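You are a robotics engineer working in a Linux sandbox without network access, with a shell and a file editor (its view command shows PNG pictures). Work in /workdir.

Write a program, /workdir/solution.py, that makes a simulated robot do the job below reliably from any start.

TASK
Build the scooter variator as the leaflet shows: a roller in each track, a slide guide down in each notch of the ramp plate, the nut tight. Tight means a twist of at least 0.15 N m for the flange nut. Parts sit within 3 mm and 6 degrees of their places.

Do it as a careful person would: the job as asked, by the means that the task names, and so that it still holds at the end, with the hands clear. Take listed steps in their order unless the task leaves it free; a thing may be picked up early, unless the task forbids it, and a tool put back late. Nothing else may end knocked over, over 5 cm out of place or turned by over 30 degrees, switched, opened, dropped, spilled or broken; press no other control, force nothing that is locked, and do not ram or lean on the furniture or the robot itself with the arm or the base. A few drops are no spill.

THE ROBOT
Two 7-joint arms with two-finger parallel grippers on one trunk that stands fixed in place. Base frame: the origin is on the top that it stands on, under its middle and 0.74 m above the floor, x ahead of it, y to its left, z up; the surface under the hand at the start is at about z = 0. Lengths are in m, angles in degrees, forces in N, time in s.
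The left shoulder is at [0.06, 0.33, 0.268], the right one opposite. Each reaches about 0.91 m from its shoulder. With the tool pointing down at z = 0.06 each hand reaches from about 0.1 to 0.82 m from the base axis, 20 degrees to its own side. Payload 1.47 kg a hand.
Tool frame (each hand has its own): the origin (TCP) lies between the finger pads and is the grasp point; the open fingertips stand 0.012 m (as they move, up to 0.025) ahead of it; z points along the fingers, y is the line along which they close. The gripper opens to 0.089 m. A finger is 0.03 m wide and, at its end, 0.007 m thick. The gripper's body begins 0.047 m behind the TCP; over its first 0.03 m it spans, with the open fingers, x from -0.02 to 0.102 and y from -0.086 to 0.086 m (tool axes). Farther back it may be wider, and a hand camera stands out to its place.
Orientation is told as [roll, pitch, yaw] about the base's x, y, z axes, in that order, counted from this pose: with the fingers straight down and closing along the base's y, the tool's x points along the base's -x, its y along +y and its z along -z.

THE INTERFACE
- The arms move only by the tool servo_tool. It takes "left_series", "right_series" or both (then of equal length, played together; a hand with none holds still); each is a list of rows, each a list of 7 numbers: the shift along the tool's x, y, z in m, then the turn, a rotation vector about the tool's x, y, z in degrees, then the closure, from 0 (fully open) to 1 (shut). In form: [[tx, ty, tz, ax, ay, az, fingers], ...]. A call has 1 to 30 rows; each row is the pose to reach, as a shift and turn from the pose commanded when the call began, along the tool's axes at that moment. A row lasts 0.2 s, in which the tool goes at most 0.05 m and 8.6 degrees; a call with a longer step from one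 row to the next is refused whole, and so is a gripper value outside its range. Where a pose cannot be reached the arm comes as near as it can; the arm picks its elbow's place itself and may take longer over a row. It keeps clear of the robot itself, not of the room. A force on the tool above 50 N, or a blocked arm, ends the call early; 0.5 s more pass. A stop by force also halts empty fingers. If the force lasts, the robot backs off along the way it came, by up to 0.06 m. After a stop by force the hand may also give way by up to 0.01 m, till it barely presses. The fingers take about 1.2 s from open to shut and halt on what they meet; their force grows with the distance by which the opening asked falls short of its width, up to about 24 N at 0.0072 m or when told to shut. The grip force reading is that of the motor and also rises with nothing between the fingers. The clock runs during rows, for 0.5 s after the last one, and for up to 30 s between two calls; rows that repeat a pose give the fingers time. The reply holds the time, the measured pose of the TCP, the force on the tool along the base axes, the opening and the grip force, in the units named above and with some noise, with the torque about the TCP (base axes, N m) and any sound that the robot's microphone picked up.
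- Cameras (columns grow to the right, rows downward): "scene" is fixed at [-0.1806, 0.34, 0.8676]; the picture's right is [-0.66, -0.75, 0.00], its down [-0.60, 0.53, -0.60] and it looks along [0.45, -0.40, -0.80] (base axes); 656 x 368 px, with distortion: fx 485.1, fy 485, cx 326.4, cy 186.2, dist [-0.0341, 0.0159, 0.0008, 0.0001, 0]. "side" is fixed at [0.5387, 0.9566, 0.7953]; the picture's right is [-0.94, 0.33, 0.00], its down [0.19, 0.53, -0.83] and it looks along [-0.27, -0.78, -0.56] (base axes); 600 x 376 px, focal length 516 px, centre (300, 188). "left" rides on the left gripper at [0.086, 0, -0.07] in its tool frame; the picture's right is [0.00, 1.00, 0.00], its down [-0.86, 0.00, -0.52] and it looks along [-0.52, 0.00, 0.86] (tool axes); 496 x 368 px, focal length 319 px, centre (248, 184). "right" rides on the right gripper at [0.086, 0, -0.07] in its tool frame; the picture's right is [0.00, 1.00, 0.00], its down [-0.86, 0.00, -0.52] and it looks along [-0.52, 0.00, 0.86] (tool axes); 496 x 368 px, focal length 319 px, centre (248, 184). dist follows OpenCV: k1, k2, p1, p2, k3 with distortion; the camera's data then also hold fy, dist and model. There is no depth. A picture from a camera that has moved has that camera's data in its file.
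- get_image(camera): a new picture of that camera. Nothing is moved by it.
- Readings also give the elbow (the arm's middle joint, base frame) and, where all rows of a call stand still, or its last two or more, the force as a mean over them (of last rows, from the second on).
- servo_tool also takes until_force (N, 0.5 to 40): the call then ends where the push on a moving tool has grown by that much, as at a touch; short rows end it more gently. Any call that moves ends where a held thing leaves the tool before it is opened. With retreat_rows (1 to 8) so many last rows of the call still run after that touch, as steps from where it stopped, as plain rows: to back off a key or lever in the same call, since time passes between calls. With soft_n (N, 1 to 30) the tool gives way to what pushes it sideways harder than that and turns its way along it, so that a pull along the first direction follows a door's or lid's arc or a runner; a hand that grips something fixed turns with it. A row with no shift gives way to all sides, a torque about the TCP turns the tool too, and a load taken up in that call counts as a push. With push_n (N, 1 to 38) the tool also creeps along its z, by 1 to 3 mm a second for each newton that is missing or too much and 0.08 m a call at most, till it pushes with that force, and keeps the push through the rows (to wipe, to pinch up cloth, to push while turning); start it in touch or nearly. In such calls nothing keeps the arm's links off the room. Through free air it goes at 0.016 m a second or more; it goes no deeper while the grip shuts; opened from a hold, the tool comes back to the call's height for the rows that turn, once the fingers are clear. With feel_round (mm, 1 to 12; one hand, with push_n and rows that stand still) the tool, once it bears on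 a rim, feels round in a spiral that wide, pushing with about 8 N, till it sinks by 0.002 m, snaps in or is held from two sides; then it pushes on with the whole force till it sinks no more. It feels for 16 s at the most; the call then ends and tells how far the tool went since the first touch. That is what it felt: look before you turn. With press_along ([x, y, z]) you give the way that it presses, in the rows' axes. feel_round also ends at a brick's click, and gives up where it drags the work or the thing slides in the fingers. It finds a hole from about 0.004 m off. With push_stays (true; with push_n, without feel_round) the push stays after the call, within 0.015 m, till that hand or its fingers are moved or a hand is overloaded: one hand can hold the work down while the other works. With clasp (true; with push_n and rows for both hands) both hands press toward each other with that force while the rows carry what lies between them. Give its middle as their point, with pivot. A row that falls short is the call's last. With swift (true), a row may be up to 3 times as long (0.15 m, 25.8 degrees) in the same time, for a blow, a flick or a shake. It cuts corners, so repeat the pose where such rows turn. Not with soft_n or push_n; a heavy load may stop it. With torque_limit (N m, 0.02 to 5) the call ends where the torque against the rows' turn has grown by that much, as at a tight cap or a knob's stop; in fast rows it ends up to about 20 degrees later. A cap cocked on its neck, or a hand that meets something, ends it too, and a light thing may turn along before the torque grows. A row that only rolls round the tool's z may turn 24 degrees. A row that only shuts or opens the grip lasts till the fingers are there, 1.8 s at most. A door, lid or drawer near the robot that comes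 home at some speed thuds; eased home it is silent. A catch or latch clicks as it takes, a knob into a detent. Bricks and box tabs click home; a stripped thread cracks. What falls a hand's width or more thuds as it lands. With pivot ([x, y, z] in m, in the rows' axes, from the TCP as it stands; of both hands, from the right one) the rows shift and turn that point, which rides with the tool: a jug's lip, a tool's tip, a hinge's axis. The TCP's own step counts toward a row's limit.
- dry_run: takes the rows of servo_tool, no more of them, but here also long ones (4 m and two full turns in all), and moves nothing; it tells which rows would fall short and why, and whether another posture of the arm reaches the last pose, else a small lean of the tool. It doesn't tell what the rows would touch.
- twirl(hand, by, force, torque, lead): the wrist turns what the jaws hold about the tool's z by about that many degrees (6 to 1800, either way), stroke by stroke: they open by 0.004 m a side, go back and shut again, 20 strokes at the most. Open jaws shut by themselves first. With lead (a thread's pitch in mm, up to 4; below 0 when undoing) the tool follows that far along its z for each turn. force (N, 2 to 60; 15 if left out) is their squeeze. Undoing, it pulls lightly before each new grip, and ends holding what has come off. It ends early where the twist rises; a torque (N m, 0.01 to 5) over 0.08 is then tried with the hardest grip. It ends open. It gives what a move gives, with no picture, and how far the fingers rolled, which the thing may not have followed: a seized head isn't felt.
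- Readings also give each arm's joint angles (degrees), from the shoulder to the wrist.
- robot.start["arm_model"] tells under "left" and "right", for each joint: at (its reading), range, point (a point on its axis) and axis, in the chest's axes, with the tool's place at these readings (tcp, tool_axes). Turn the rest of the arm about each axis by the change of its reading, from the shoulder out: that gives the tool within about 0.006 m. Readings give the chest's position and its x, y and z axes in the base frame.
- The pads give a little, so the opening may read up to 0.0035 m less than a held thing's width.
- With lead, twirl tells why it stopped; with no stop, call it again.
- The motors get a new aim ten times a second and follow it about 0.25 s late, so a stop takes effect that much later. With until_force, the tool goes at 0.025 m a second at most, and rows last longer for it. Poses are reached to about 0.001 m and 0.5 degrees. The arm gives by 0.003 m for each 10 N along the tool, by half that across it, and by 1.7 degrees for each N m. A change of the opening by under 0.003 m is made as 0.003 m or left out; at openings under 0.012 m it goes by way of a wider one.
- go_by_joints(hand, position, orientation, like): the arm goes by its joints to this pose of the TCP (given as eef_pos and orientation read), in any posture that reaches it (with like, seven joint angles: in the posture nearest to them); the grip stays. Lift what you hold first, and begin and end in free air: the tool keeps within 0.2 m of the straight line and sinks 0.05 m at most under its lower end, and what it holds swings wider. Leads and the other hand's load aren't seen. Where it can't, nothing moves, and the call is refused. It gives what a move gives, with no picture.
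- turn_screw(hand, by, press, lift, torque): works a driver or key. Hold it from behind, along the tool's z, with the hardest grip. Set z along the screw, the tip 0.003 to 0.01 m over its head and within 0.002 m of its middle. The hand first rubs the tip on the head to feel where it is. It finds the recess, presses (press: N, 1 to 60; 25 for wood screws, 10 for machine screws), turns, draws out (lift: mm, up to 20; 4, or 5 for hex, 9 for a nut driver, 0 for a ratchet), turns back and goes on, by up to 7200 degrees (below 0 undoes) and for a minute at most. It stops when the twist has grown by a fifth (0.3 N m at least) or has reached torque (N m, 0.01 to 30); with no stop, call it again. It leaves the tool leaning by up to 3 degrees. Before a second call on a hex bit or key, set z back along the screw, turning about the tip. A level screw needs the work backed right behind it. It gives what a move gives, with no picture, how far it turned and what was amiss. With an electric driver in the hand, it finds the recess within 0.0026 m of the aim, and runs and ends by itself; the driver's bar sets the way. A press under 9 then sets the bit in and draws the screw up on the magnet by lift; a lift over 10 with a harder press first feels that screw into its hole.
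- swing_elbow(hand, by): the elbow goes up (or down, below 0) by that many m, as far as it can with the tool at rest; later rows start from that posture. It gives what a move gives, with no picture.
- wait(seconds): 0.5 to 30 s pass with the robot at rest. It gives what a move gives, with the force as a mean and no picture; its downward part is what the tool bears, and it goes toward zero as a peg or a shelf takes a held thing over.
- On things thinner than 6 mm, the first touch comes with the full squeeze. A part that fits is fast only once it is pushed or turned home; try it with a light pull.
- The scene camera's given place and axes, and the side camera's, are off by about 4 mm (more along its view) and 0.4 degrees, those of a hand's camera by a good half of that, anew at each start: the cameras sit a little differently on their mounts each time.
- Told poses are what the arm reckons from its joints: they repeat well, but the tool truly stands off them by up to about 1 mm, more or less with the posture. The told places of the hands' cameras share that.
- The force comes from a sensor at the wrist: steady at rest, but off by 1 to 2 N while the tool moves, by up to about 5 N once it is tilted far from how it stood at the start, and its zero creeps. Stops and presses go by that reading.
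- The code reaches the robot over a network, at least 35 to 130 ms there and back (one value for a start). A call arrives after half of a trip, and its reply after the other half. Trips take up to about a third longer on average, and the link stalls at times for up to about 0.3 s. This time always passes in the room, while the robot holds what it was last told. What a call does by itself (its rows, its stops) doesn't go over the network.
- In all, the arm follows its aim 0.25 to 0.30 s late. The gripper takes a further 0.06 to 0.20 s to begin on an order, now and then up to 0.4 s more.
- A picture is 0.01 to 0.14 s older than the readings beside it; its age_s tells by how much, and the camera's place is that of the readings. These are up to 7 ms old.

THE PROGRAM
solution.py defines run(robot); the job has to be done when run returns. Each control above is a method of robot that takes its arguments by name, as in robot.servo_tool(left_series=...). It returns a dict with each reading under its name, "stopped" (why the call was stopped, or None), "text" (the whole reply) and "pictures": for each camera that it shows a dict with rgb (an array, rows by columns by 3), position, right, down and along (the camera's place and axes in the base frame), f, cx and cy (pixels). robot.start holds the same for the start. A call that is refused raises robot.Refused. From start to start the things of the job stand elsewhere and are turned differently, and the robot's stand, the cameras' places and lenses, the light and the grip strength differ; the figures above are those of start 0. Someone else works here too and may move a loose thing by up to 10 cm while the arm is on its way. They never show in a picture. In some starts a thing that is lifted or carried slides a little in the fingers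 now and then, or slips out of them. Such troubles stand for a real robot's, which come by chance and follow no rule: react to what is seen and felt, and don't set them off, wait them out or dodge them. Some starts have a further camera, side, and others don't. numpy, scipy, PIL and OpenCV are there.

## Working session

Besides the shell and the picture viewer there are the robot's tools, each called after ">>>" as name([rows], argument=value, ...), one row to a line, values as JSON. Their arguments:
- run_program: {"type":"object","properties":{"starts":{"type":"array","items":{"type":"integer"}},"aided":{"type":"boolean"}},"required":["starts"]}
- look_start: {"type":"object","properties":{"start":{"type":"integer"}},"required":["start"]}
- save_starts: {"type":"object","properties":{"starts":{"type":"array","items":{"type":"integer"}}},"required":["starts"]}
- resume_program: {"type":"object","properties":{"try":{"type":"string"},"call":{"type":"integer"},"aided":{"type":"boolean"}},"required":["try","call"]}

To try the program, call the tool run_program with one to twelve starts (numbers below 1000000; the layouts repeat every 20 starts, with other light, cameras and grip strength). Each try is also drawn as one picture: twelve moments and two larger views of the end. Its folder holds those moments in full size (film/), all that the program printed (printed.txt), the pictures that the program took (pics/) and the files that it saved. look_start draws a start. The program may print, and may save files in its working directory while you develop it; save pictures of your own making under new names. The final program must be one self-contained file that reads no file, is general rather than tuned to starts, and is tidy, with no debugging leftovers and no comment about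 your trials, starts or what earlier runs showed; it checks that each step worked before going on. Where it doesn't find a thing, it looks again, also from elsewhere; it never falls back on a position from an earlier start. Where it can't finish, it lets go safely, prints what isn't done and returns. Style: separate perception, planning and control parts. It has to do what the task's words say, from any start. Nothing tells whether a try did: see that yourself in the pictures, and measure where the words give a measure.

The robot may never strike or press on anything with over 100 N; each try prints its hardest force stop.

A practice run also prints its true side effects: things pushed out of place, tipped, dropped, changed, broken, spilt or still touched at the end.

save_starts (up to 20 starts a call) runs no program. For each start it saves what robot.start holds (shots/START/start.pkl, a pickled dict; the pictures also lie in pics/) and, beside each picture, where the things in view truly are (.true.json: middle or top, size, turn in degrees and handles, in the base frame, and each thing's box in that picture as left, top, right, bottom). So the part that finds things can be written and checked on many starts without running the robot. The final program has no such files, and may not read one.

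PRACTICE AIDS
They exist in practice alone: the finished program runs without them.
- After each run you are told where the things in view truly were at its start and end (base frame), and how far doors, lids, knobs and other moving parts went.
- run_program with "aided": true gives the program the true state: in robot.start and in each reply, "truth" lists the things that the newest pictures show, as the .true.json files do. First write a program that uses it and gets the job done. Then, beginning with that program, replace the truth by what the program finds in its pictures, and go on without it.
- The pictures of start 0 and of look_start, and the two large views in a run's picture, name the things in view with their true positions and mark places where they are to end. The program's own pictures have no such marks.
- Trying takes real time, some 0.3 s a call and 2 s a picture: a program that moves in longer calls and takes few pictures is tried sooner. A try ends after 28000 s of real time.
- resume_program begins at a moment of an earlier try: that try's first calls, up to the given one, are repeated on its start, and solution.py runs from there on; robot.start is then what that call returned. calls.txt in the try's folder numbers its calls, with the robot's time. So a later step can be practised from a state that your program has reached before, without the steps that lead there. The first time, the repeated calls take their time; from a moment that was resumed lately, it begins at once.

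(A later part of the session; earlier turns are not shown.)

View /workdir/tmp/m.png

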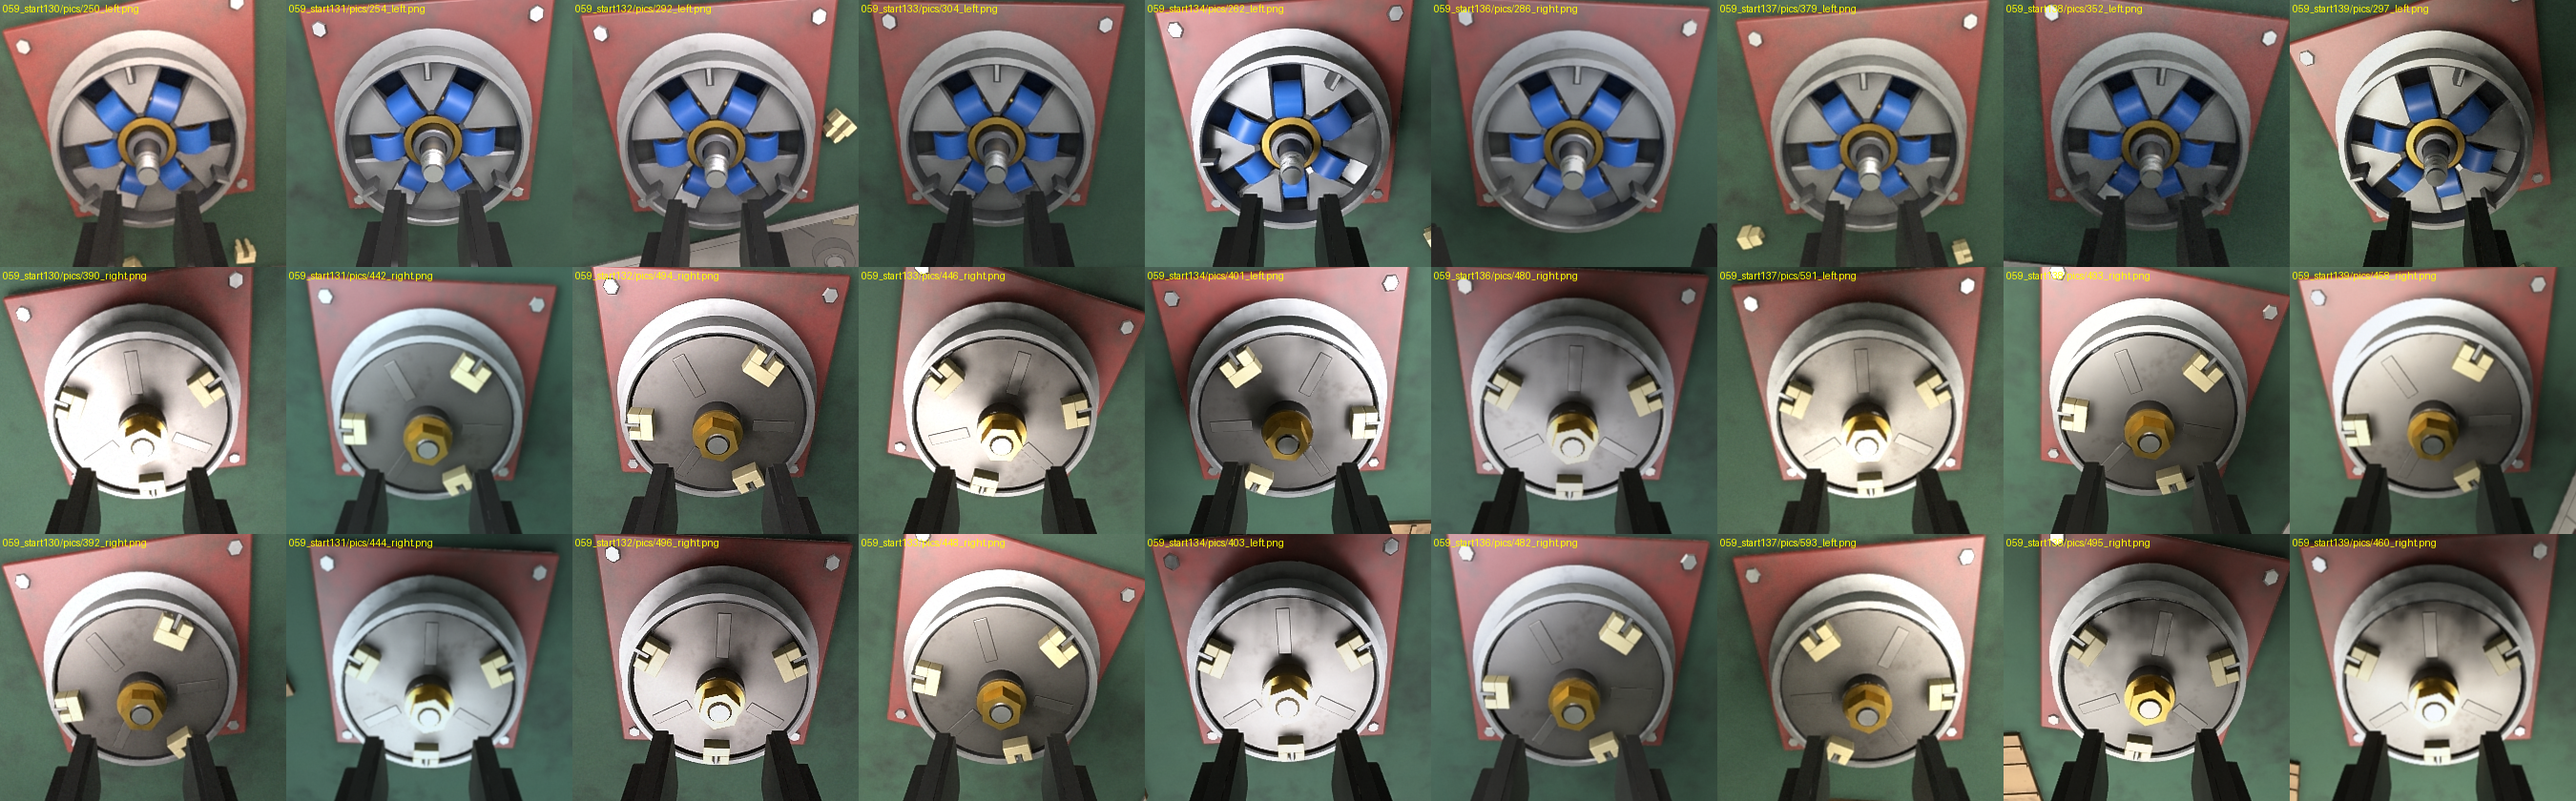

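>>> run_program(starts=[140,141,142,143,144,145,146,147,148,149])

```text
start 140: the program ran to its end; ended at 701 s after 360 calls; force stops 0; side effects: none; picture: runs/060_start140/film.png
truly, at the start (base frame, m): steel sleeve middle [0.141, 0.016, 0.021], turned -122.0 degrees; roller weight middle [0.232, 0.224, 0.016], turned 2.0 degrees; roller weight middle [0.234, 0.18, 0.016], turned 2.0 degrees; roller weight middle [0.235, 0.136, 0.016], turned 2.0 degrees; roller weight middle [0.289, 0.226, 0.016], turned -178.0 degrees; roller weight middle [0.291, 0.182, 0.016], turned -178.0 degrees; roller weight middle [0.292, 0.138, 0.016], turned -178.0 degrees; ramp plate middle [0.257, -0.235, 0.007], turned 82.0 degrees; slide guide middle [0.302, -0.117, 0.009], turned 58.0 degrees; slide guide middle [0.379, 0.148, 0.009], turned 114.0 degrees; slide guide middle [0.387, 0.188, 0.009], turned 148.0 degrees; flange nut middle [0.433, -0.025, 0.006], turned -31.0 degrees; leaflet middle [0.566, -0.016, 0.133], turned -90.0 degrees; new brake pad middle [0.345, 0.556, 0.031], turned -90.0 degrees; leaflet middle [0.574, 0.67, 0.133], turned -90.0 degrees; pad stand middle [0.345, 0.58, 0.01], turned -90.0 degrees
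truly, at the end (base frame, m): steel sleeve middle [0.305, -0.009, 0.029], turned -155.0 degrees; roller weight middle [0.305, 0.017, 0.04], turned -89.0 degrees; roller weight middle [0.329, 0.004, 0.04], turned 28.0 degrees; roller weight middle [0.281, 0.004, 0.04], turned 150.0 degrees; roller weight middle [0.329, -0.023, 0.04], turned 150.0 degrees; roller weight middle [0.305, -0.038, 0.04], turned -90.0 degrees; roller weight middle [0.282, -0.024, 0.04], turned -150.0 degrees; ramp plate middle [0.305, -0.011, 0.057], turned 60.0 degrees; slide guide middle [0.326, -0.046, 0.053], turned -60.0 degrees; slide guide middle [0.264, -0.01, 0.053], turned -180.0 degrees; slide guide middle [0.326, 0.026, 0.053], turned 60.0 degrees; flange nut middle [0.305, -0.01, 0.07], turned 134.0 degrees; new brake pad middle [0.345, 0.556, 0.031], turned -90.0 degrees; roller board middle [0.262, 0.181, 0.004], turned -88.0 degrees; pad stand middle [0.345, 0.58, 0.01], turned -90.0 degrees; new brake pad middle [0.345, 0.604, 0.031], turned 90.0 degrees
The variator is built and its nut is tight.

start 141: the program ran to its end; ended at 886 s after 443 calls; force stops 0; side effects: none; picture: runs/060_start141/film.png
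truly, at the start (base frame, m): steel sleeve middle [0.447, -0.207, 0.021], turned 37.0 degrees; roller weight middle [0.369, 0.221, 0.016], turned -24.0 degrees; roller weight middle [0.351, 0.181, 0.016], turned -24.0 degrees; roller weight middle [0.333, 0.141, 0.016], turned -24.0 degrees; roller weight middle [0.421, 0.198, 0.016], turned 156.0 degrees; roller weight middle [0.404, 0.158, 0.016], turned 156.0 degrees; roller weight middle [0.386, 0.118, 0.016], turned 156.0 degrees; ramp plate middle [0.156, -0.213, 0.007], turned 98.0 degrees; slide guide middle [0.165, -0.006, 0.009], turned 159.0 degrees; slide guide middle [0.244, -0.064, 0.009], turned 30.0 degrees; slide guide middle [0.21, 0.08, 0.009], turned 149.0 degrees; flange nut middle [0.458, -0.04, 0.006], turned -50.0 degrees; leaflet middle [0.596, -0.14, 0.133], turned -90.0 degrees; roller board middle [0.377, 0.169, 0.004], turned -114.0 degrees
truly, at the end (base frame, m): steel sleeve middle [0.355, -0.06, 0.029], turned 65.0 degrees; roller weight middle [0.379, -0.047, 0.04], turned 30.0 degrees; roller weight middle [0.355, -0.033, 0.04], turned -90.0 degrees; roller weight middle [0.356, -0.087, 0.04], turned -90.0 degrees; roller weight middle [0.379, -0.074, 0.04], turned 150.0 degrees; roller weight middle [0.331, -0.046, 0.04], turned 150.0 degrees; roller weight middle [0.331, -0.074, 0.04], turned -150.0 degrees; ramp plate middle [0.355, -0.06, 0.057], turned 60.0 degrees; slide guide middle [0.313, -0.06, 0.053], turned 180.0 degrees; slide guide middle [0.376, -0.024, 0.053], turned 60.0 degrees; slide guide middle [0.376, -0.096, 0.053], turned -60.0 degrees; flange nut middle [0.355, -0.06, 0.07], turned 131.0 degrees; new brake pad middle [0.395, 0.506, 0.031], turned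 -90.0 degrees; pad pin middle [0.275, 0.546, 0.016], turned -88.0 degrees; pad stand middle [0.395, 0.53, 0.01], turned -90.0 degrees; new brake pad middle [0.395, 0.554, 0.031], turned 90.0 degrees
Setback: the slide guide isn't where it was seen.
The variator is built and its nut is tight.

start 142: the program ran to its end; ended at 690 s after 379 calls; force stops 0; side effects: none; picture: runs/060_start142/film.png
truly, at the start (base frame, m): steel sleeve middle [0.263, -0.267, 0.021], turned 122.0 degrees; roller weight middle [0.29, 0.147, 0.016], turned 13.0 degrees; roller weight middle [0.3, 0.104, 0.016], turned 13.0 degrees; roller weight middle [0.31, 0.061, 0.016], turned 13.0 degrees; roller weight middle [0.345, 0.16, 0.016], turned -167.0 degrees; roller weight middle [0.356, 0.118, 0.016], turned -167.0 degrees; roller weight middle [0.366, 0.075, 0.016], turned -167.0 degrees; ramp plate middle [0.386, -0.311, 0.007], turned 150.0 degrees; slide guide middle [0.421, -0.099, 0.009], turned 69.0 degrees; slide guide middle [0.15, -0.147, 0.009], turned 17.0 degrees; slide guide middle [0.212, -0.002, 0.009], turned 85.0 degrees; flange nut middle [0.416, -0.158, 0.006], turned -32.0 degrees; leaflet middle [0.571, -0.115, 0.133], turned -90.0 degrees; roller board middle [0.328, 0.111, 0.004], turned -77.0 degrees
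truly, at the end (base frame, m): steel sleeve middle [0.305, -0.11, 0.029], turned 116.0 degrees; roller weight middle [0.329, -0.096, 0.04], turned -150.0 degrees; roller weight middle [0.281, -0.124, 0.04], turned 30.0 degrees; roller weight middle [0.329, -0.124, 0.04], turned -30.0 degrees; roller weight middle [0.281, -0.096, 0.04], turned 150.0 degrees; roller weight middle [0.305, -0.137, 0.04], turned -90.0 degrees; roller weight middle [0.305, -0.082, 0.04], turned 90.0 degrees; ramp plate middle [0.305, -0.109, 0.057], turned 180.0 degrees; slide guide middle [0.263, -0.11, 0.053], turned 180.0 degrees; slide guide middle [0.326, -0.146, 0.053], turned -60.0 degrees; slide guide middle [0.326, -0.074, 0.053], turned 60.0 degrees; flange nut middle [0.305, -0.11, 0.07], turned 34.0 degrees; leaflet middle [0.573, 0.57, 0.133], turned -90.0 degrees; roller board middle [0.328, 0.111, 0.004], turned -77.0 degrees; leaflet middle [0.571, -0.115, 0.133], turned -90.0 degrees
The variator is built and its nut is tight.

start 143: the program ran to its end; ended at 1165 s after 615 calls; force stops 0; side effects: none; picture: runs/060_start143/film.png
truly, at the start (base frame, m): steel sleeve middle [0.152, -0.155, 0.021], turned 11.0 degrees; roller weight middle [0.244, 0.23, 0.016], turned -34.0 degrees; roller weight middle [0.22, 0.194, 0.016], turned -34.0 degrees; roller weight middle [0.195, 0.157, 0.016], turned -34.0 degrees; roller weight middle [0.292, 0.198, 0.016], turned 146.0 degrees; roller weight middle [0.267, 0.162, 0.016], turned 146.0 degrees; roller weight middle [0.242, 0.125, 0.016], turned 146.0 degrees; ramp plate middle [0.346, -0.206, 0.007], turned 19.0 degrees; slide guide middle [0.167, -0.018, 0.009], turned -5.0 degrees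; slide guide middle [0.457, -0.004, 0.009], turned -46.0 degrees; slide guide middle [0.267, 0.031, 0.009], turned 114.0 degrees; flange nut middle [0.218, -0.007, 0.006], turned 101.0 degrees; leaflet middle [0.608, -0.107, 0.133], turned -96.0 degrees; roller board middle [0.243, 0.178, 0.004], turned -124.0 degrees
truly, at the end (base frame, m): steel sleeve middle [0.355, -0.01, 0.029], turned 137.0 degrees; roller weight middle [0.379, 0.004, 0.04], turned 29.0 degrees; roller weight middle [0.355, -0.038, 0.04], turned -90.0 degrees; roller weight middle [0.331, 0.003, 0.04], turned -30.0 degrees; roller weight middle [0.331, -0.023, 0.04], turned -150.0 degrees; roller weight middle [0.355, 0.017, 0.04], turned 90.0 degrees; roller weight middle [0.379, -0.024, 0.04], turned 150.0 degrees; ramp plate middle [0.355, -0.011, 0.057], turned 60.0 degrees; slide guide middle [0.376, 0.026, 0.053], turned 60.0 degrees; slide guide middle [0.313, -0.01, 0.053], turned -180.0 degrees; slide guide middle [0.375, -0.046, 0.053], turned -60.0 degrees; flange nut middle [0.355, -0.01, 0.07], turned -31.0 degrees; new brake pad middle [0.395, 0.556, 0.031], turned -90.0 degrees; roller board middle [0.243, 0.178, 0.004], turned -124.0 degrees; pad stand middle [0.395, 0.58, 0.01], turned -90.0 degrees; leaflet middle [0.608, -0.107, 0.133], turned -96.0 degrees
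Setback: the roller slipped out of the fingers.
Setback: the slide guide slipped out of the fingers.
Setback: the slide guide isn't where it was seen.
The variator is built and its nut is tight.

start 144: the program ran to its end; ended at 726 s after 395 calls; force stops 0; side effects: none; picture: runs/060_start144/film.png
truly, at the start (base frame, m): steel sleeve middle [0.394, -0.19, 0.021], turned -148.0 degrees; roller weight middle [0.281, 0.17, 0.016], turned -4.0 degrees; roller weight middle [0.278, 0.126, 0.016], turned -4.0 degrees; roller weight middle [0.275, 0.083, 0.016], turned -4.0 degrees; roller weight middle [0.339, 0.166, 0.016], turned 176.0 degrees; roller weight middle [0.336, 0.122, 0.016], turned 176.0 degrees; roller weight middle [0.332, 0.079, 0.016], turned 176.0 degrees; ramp plate middle [0.193, -0.283, 0.007], turned -77.0 degrees; slide guide middle [0.22, 0.005, 0.009], turned 177.0 degrees; slide guide middle [0.176, 0.239, 0.009], turned 0.0 degrees; slide guide middle [0.32, -0.007, 0.009], turned -131.0 degrees; flange nut middle [0.365, -0.1, 0.006], turned 16.0 degrees; leaflet middle [0.526, -0.098, 0.133], turned -90.0 degrees; roller board middle [0.307, 0.124, 0.004], turned -94.0 degrees; new brake pad middle [0.295, 0.456, 0.031], turned -90.0 degrees; leaflet middle [0.523, 0.57, 0.133], turned -90.0 degrees
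truly, at the end (base frame, m): steel sleeve middle [0.255, -0.11, 0.029], turned -130.0 degrees; roller weight middle [0.231, -0.097, 0.04], turned -30.0 degrees; roller weight middle [0.279, -0.123, 0.04], turned -30.0 degrees; roller weight middle [0.231, -0.123, 0.04], turned -152.0 degrees; roller weight middle [0.255, -0.137, 0.04], turned 90.0 degrees; roller weight middle [0.255, -0.082, 0.04], turned 90.0 degrees; roller weight middle [0.279, -0.097, 0.04], turned -151.0 degrees; ramp plate middle [0.255, -0.111, 0.057], turned 60.0 degrees; slide guide middle [0.213, -0.11, 0.053], turned 180.0 degrees; slide guide middle [0.275, -0.146, 0.053], turned -60.0 degrees; slide guide middle [0.276, -0.075, 0.053], turned 60.0 degrees; flange nut middle [0.255, -0.11, 0.07], turned -38.0 degrees; new brake pad middle [0.295, 0.456, 0.031], turned -90.0 degrees; new brake pad middle [0.295, 0.504, 0.031], turned 90.0 degrees; pad stand middle [0.295, 0.48, 0.01], turned -90.0 degrees; leaflet middle [0.523, 0.57, 0.133], turned -90.0 degrees
The variator is built and its nut is tight.

start 145: the program ran to its end; ended at 739 s after 383 calls; force stops 0; side effects: none; picture: runs/060_start145/film.png
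truly, at the start (base frame, m): steel sleeve middle [0.385, -0.2, 0.021], turned 53.0 degrees; roller weight middle [0.182, 0.182, 0.016], turned -13.0 degrees; roller weight middle [0.172, 0.139, 0.016], turned -13.0 degrees; roller weight middle [0.162, 0.096, 0.016], turned -13.0 degrees; roller weight middle [0.238, 0.169, 0.016], turned 167.0 degrees; roller weight middle [0.228, 0.126, 0.016], turned 167.0 degrees; roller weight middle [0.218, 0.083, 0.016], turned 167.0 degrees; ramp plate middle [0.255, -0.226, 0.007], turned 113.0 degrees; slide guide middle [0.501, 0.062, 0.009], turned 45.0 degrees; slide guide middle [0.402, 0.107, 0.009], turned 148.0 degrees; slide guide middle [0.492, 0.25, 0.009], turned 158.0 degrees; flange nut middle [0.157, -0.054, 0.006], turned 164.0 degrees; leaflet middle [0.624, -0.01, 0.133], turned -90.0 degrees; roller board middle [0.2, 0.132, 0.004], turned -103.0 degrees
truly, at the end (base frame, m): steel sleeve middle [0.355, -0.01, 0.029], turned 76.0 degrees; roller weight middle [0.378, 0.004, 0.04], turned 30.0 degrees; roller weight middle [0.332, 0.004, 0.04], turned 150.0 degrees; roller weight middle [0.355, 0.018, 0.04], turned 89.0 degrees; roller weight middle [0.332, -0.024, 0.04], turned -150.0 degrees; roller weight middle [0.379, -0.023, 0.04], turned 150.0 degrees; roller weight middle [0.355, -0.037, 0.04], turned 90.0 degrees; ramp plate middle [0.355, -0.01, 0.057], turned -180.0 degrees; slide guide middle [0.376, 0.026, 0.053], turned 60.0 degrees; slide guide middle [0.313, -0.01, 0.053], turned 180.0 degrees; slide guide middle [0.376, -0.046, 0.053], turned -60.0 degrees; flange nut middle [0.355, -0.01, 0.07], turned 137.0 degrees; new brake pad middle [0.395, 0.556, 0.031], turned -90.0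 degrees; pad pin middle [0.275, 0.596, 0.016], turned -88.0 degrees; pad stand middle [0.395, 0.58, 0.01], turned -90.0 degrees; new brake pad middle [0.395, 0.604, 0.031], turned 90.0 degrees
The variator is built and its nut is tight.

start 146: the program ran to its end; ended at 712 s after 370 calls; force stops 0; side effects: none; picture: runs/060_start146/film.png
truly, at the start (base frame, m): steel sleeve middle [0.129, -0.1, 0.021], turned 58.0 degrees; roller weight middle [0.38, 0.272, 0.016], turned 10.0 degrees; roller weight middle [0.388, 0.229, 0.016], turned 10.0 degrees; roller weight middle [0.395, 0.185, 0.016], turned 10.0 degrees; roller weight middle [0.437, 0.282, 0.016], turned -170.0 degrees; roller weight middle [0.444, 0.238, 0.016], turned -170.0 degrees; roller weight middle [0.451, 0.195, 0.016], turned -170.0 degrees; ramp plate middle [0.319, -0.213, 0.007], turned -164.0 degrees; slide guide middle [0.378, 0.124, 0.009], turned -118.0 degrees; slide guide middle [0.269, 0.325, 0.009], turned 130.0 degrees; slide guide middle [0.158, 0.068, 0.009], turned -126.0 degrees; flange nut middle [0.27, -0.085, 0.006], turned -78.0 degrees; leaflet middle [0.601, 0.0, 0.133], turned -88.0 degrees; roller board middle [0.416, 0.234, 0.004], turned -80.0 degrees; new brake pad middle [0.395, 0.606, 0.031], turned -90.0 degrees; pad stand middle [0.395, 0.63, 0.01], turned -90.0 degrees
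truly, at the end (base frame, m): steel sleeve middle [0.355, 0.04, 0.029], turned 104.0 degrees; roller weight middle [0.379, 0.027, 0.04], turned -30.0 degrees; roller weight middle [0.355, 0.068, 0.04], turned -90.0 degrees; roller weight middle [0.355, 0.012, 0.04], turned -90.0 degrees; roller weight middle [0.379, 0.053, 0.04], turned 30.0 degrees; roller weight middle [0.331, 0.027, 0.04], turned -151.0 degrees; roller weight middle [0.331, 0.054, 0.04], turned 150.0 degrees; ramp plate middle [0.356, 0.04, 0.057], turned 179.0 degrees; slide guide middle [0.376, 0.004, 0.053], turned -60.0 degrees; slide guide middle [0.313, 0.04, 0.053], turned -180.0 degrees; slide guide middle [0.376, 0.076, 0.053], turned 60.0 degrees; flange nut middle [0.355, 0.04, 0.07], turned -103.0 degrees; roller board middle [0.416, 0.234, 0.004], turned -80.0 degrees; pad pin middle [0.275, 0.646, 0.016], turned -88.0 degrees; pin rest middle [0.275, 0.644, 0.007], turned -90.0 degrees
The variator is built and its nut is tight.

start 147: the program ran to its end; ended at 672 s after 370 calls; force stops 0; side effects: none; picture: runs/060_start147/film.png
truly, at the start (base frame, m): steel sleeve middle [0.32, -0.102, 0.021], turned 63.0 degrees; roller weight middle [0.198, 0.219, 0.016], turned 27.0 degrees; roller weight middle [0.218, 0.18, 0.016], turned 27.0 degrees; roller weight middle [0.238, 0.141, 0.016], turned 27.0 degrees; roller weight middle [0.249, 0.245, 0.016], turned -153.0 degrees; roller weight middle [0.269, 0.206, 0.016], turned -153.0 degrees; roller weight middle [0.289, 0.167, 0.016], turned -153.0 degrees; ramp plate middle [0.388, -0.255, 0.007], turned -58.0 degrees; slide guide middle [0.347, 0.383, 0.009], turned 15.0 degrees; slide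 guide middle [0.483, 0.119, 0.009], turned 158.0 degrees; slide guide middle [0.473, -0.044, 0.009], turned -165.0 degrees; flange nut middle [0.135, -0.033, 0.006], turned -34.0 degrees; leaflet middle [0.619, -0.063, 0.133], turned -93.0 degrees; roller board middle [0.244, 0.193, 0.004], turned -63.0 degrees
truly, at the end (base frame, m): steel sleeve middle [0.355, -0.01, 0.029], turned 76.0 degrees; roller weight middle [0.379, 0.004, 0.04], turned 30.0 degrees; roller weight middle [0.332, 0.004, 0.04], turned 150.0 degrees; roller weight middle [0.379, -0.024, 0.04], turned -29.0 degrees; roller weight middle [0.355, -0.038, 0.04], turned 90.0 degrees; roller weight middle [0.331, -0.023, 0.04], turned -150.0 degrees; roller weight middle [0.356, 0.017, 0.04], turned 90.0 degrees; ramp plate middle [0.355, -0.01, 0.057], turned -60.0 degrees; slide guide middle [0.376, -0.046, 0.053], turned -60.0 degrees; slide guide middle [0.313, -0.01, 0.053], turned 180.0 degrees; slide guide middle [0.376, 0.026, 0.053], turned 60.0 degrees; flange nut middle [0.355, -0.01, 0.07], turned -38.0 degrees; new brake pad middle [0.395, 0.556, 0.031], turned -90.0 degrees; roller board middle [0.244, 0.193, 0.004], turned -63.0 degrees; pad pin middle [0.275, 0.596, 0.016], turned -88.0 degrees; pad stand middle [0.395, 0.58, 0.01], turned -90.0 degrees
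The variator is built and its nut is tight.

start 148: the program ran to its end; ended at 745 s after 368 calls; force stops 0; side effects: none; picture: runs/060_start148/film.png
truly, at the start (base frame, m): steel sleeve middle [0.202, 0.006, 0.021], turned -79.0 degrees; roller weight middle [0.296, 0.105, 0.016], turned 11.0 degrees; roller weight middle [0.305, 0.062, 0.016], turned 11.0 degrees; roller weight middle [0.313, 0.019, 0.016], turned 11.0 degrees; roller weight middle [0.352, 0.116, 0.016], turned -169.0 degrees; roller weight middle [0.361, 0.073, 0.016], turned -169.0 degrees; roller weight middle [0.37, 0.03, 0.016], turned -169.0 degrees; ramp plate middle [0.238, -0.262, 0.007], turned -121.0 degrees; slide guide middle [0.186, 0.109, 0.009], turned 145.0 degrees; slide guide middle [0.477, -0.078, 0.009], turned 96.0 degrees; slide guide middle [0.445, 0.082, 0.009], turned -130.0 degrees; flange nut middle [0.24, -0.066, 0.006], turned -52.0 degrees; roller board middle [0.333, 0.068, 0.004], turned -79.0 degrees; leaflet middle [0.627, -0.098, 0.133], turned -89.0 degrees; new brake pad middle [0.395, 0.456, 0.031], turned -90.0 degrees
truly, at the end (base frame, m): steel sleeve middle [0.355, -0.11, 0.029], turned -42.0 degrees; roller weight middle [0.331, -0.096, 0.04], turned -30.0 degrees; roller weight middle [0.331, -0.123, 0.04], turned -150.0 degrees; roller weight middle [0.355, -0.137, 0.04], turned -90.0 degrees; roller weight middle [0.379, -0.096, 0.04], turned -150.0 degrees; roller weight middle [0.379, -0.123, 0.04], turned -30.0 degrees; roller weight middle [0.355, -0.082, 0.04], turned 90.0 degrees; ramp plate middle [0.355, -0.109, 0.057], turned 60.0 degrees; slide guide middle [0.313, -0.11, 0.053], turned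 -179.0 degrees; slide guide middle [0.376, -0.073, 0.053], turned 60.0 degrees; slide guide middle [0.376, -0.146, 0.053], turned -60.0 degrees; flange nut middle [0.355, -0.11, 0.07], turned 14.0 degrees; new brake pad middle [0.395, 0.456, 0.031], turned -90.0 degrees; pad pin middle [0.275, 0.496, 0.016], turned -88.0 degrees; new brake pad middle [0.395, 0.504, 0.031], turned 90.0 degrees; pad stand middle [0.395, 0.48, 0.01], turned -90.0 degrees
The variator is built and its nut is tight.

start 149: the program ran to its end; ended at 767 s after 371 calls; force stops 0; side effects: none; picture: runs/060_start149/film.png
truly, at the start (base frame, m): steel sleeve middle [0.234, 0.063, 0.021], turned -5.0 degrees; roller weight middle [0.35, 0.103, 0.016], turned -9.0 degrees; roller weight middle [0.343, 0.06, 0.016], turned -9.0 degrees; roller weight middle [0.336, 0.016, 0.016], turned -9.0 degrees; roller weight middle [0.407, 0.094, 0.016], turned 171.0 degrees; roller weight middle [0.399, 0.05, 0.016], turned 171.0 degrees; roller weight middle [0.392, 0.007, 0.016], turned 171.0 degrees; ramp plate middle [0.246, -0.275, 0.007], turned -158.0 degrees; slide guide middle [0.483, -0.021, 0.009], turned -76.0 degrees; slide guide middle [0.214, -0.02, 0.009], turned -119.0 degrees; slide guide middle [0.456, 0.084, 0.009], turned -45.0 degrees; flange nut middle [0.486, -0.15, 0.006], turned -16.0 degrees; roller board middle [0.371, 0.055, 0.004], turned -99.0 degrees; leaflet middle [0.627, -0.132, 0.133], turned -90.0 degrees
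truly, at the end (base frame, m): steel sleeve middle [0.355, -0.11, 0.029], turned -13.0 degrees; roller weight middle [0.355, -0.137, 0.04], turned -91.0 degrees; roller weight middle [0.331, -0.096, 0.04], turned 151.0 degrees; roller weight middle [0.379, -0.096, 0.04], turned 30.0 degrees; roller weight middle [0.355, -0.083, 0.04], turned 89.0 degrees; roller weight middle [0.331, -0.124, 0.04], turned -150.0 degrees; roller weight middle [0.379, -0.124, 0.04], turned 150.0 degrees; ramp plate middle [0.355, -0.11, 0.057], turned -60.0 degrees; slide guide middle [0.376, -0.146, 0.053], turned -60.0 degrees; slide guide middle [0.313, -0.11, 0.053], turned 180.0 degrees; slide guide middle [0.376, -0.074, 0.053], turned 60.0 degrees; flange nut middle [0.355, -0.11, 0.07], turned 78.0 degrees; new brake pad middle [0.395, 0.456, 0.031], turned -90.0 degrees; pad pin middle [0.275, 0.496, 0.016], turned -88.0 degrees; new brake pad middle [0.395, 0.504, 0.031], turned 90.0 degrees; pad stand middle [0.395, 0.48, 0.01], turned -90.0 degrees
The variator is built and its nut is tight.
```

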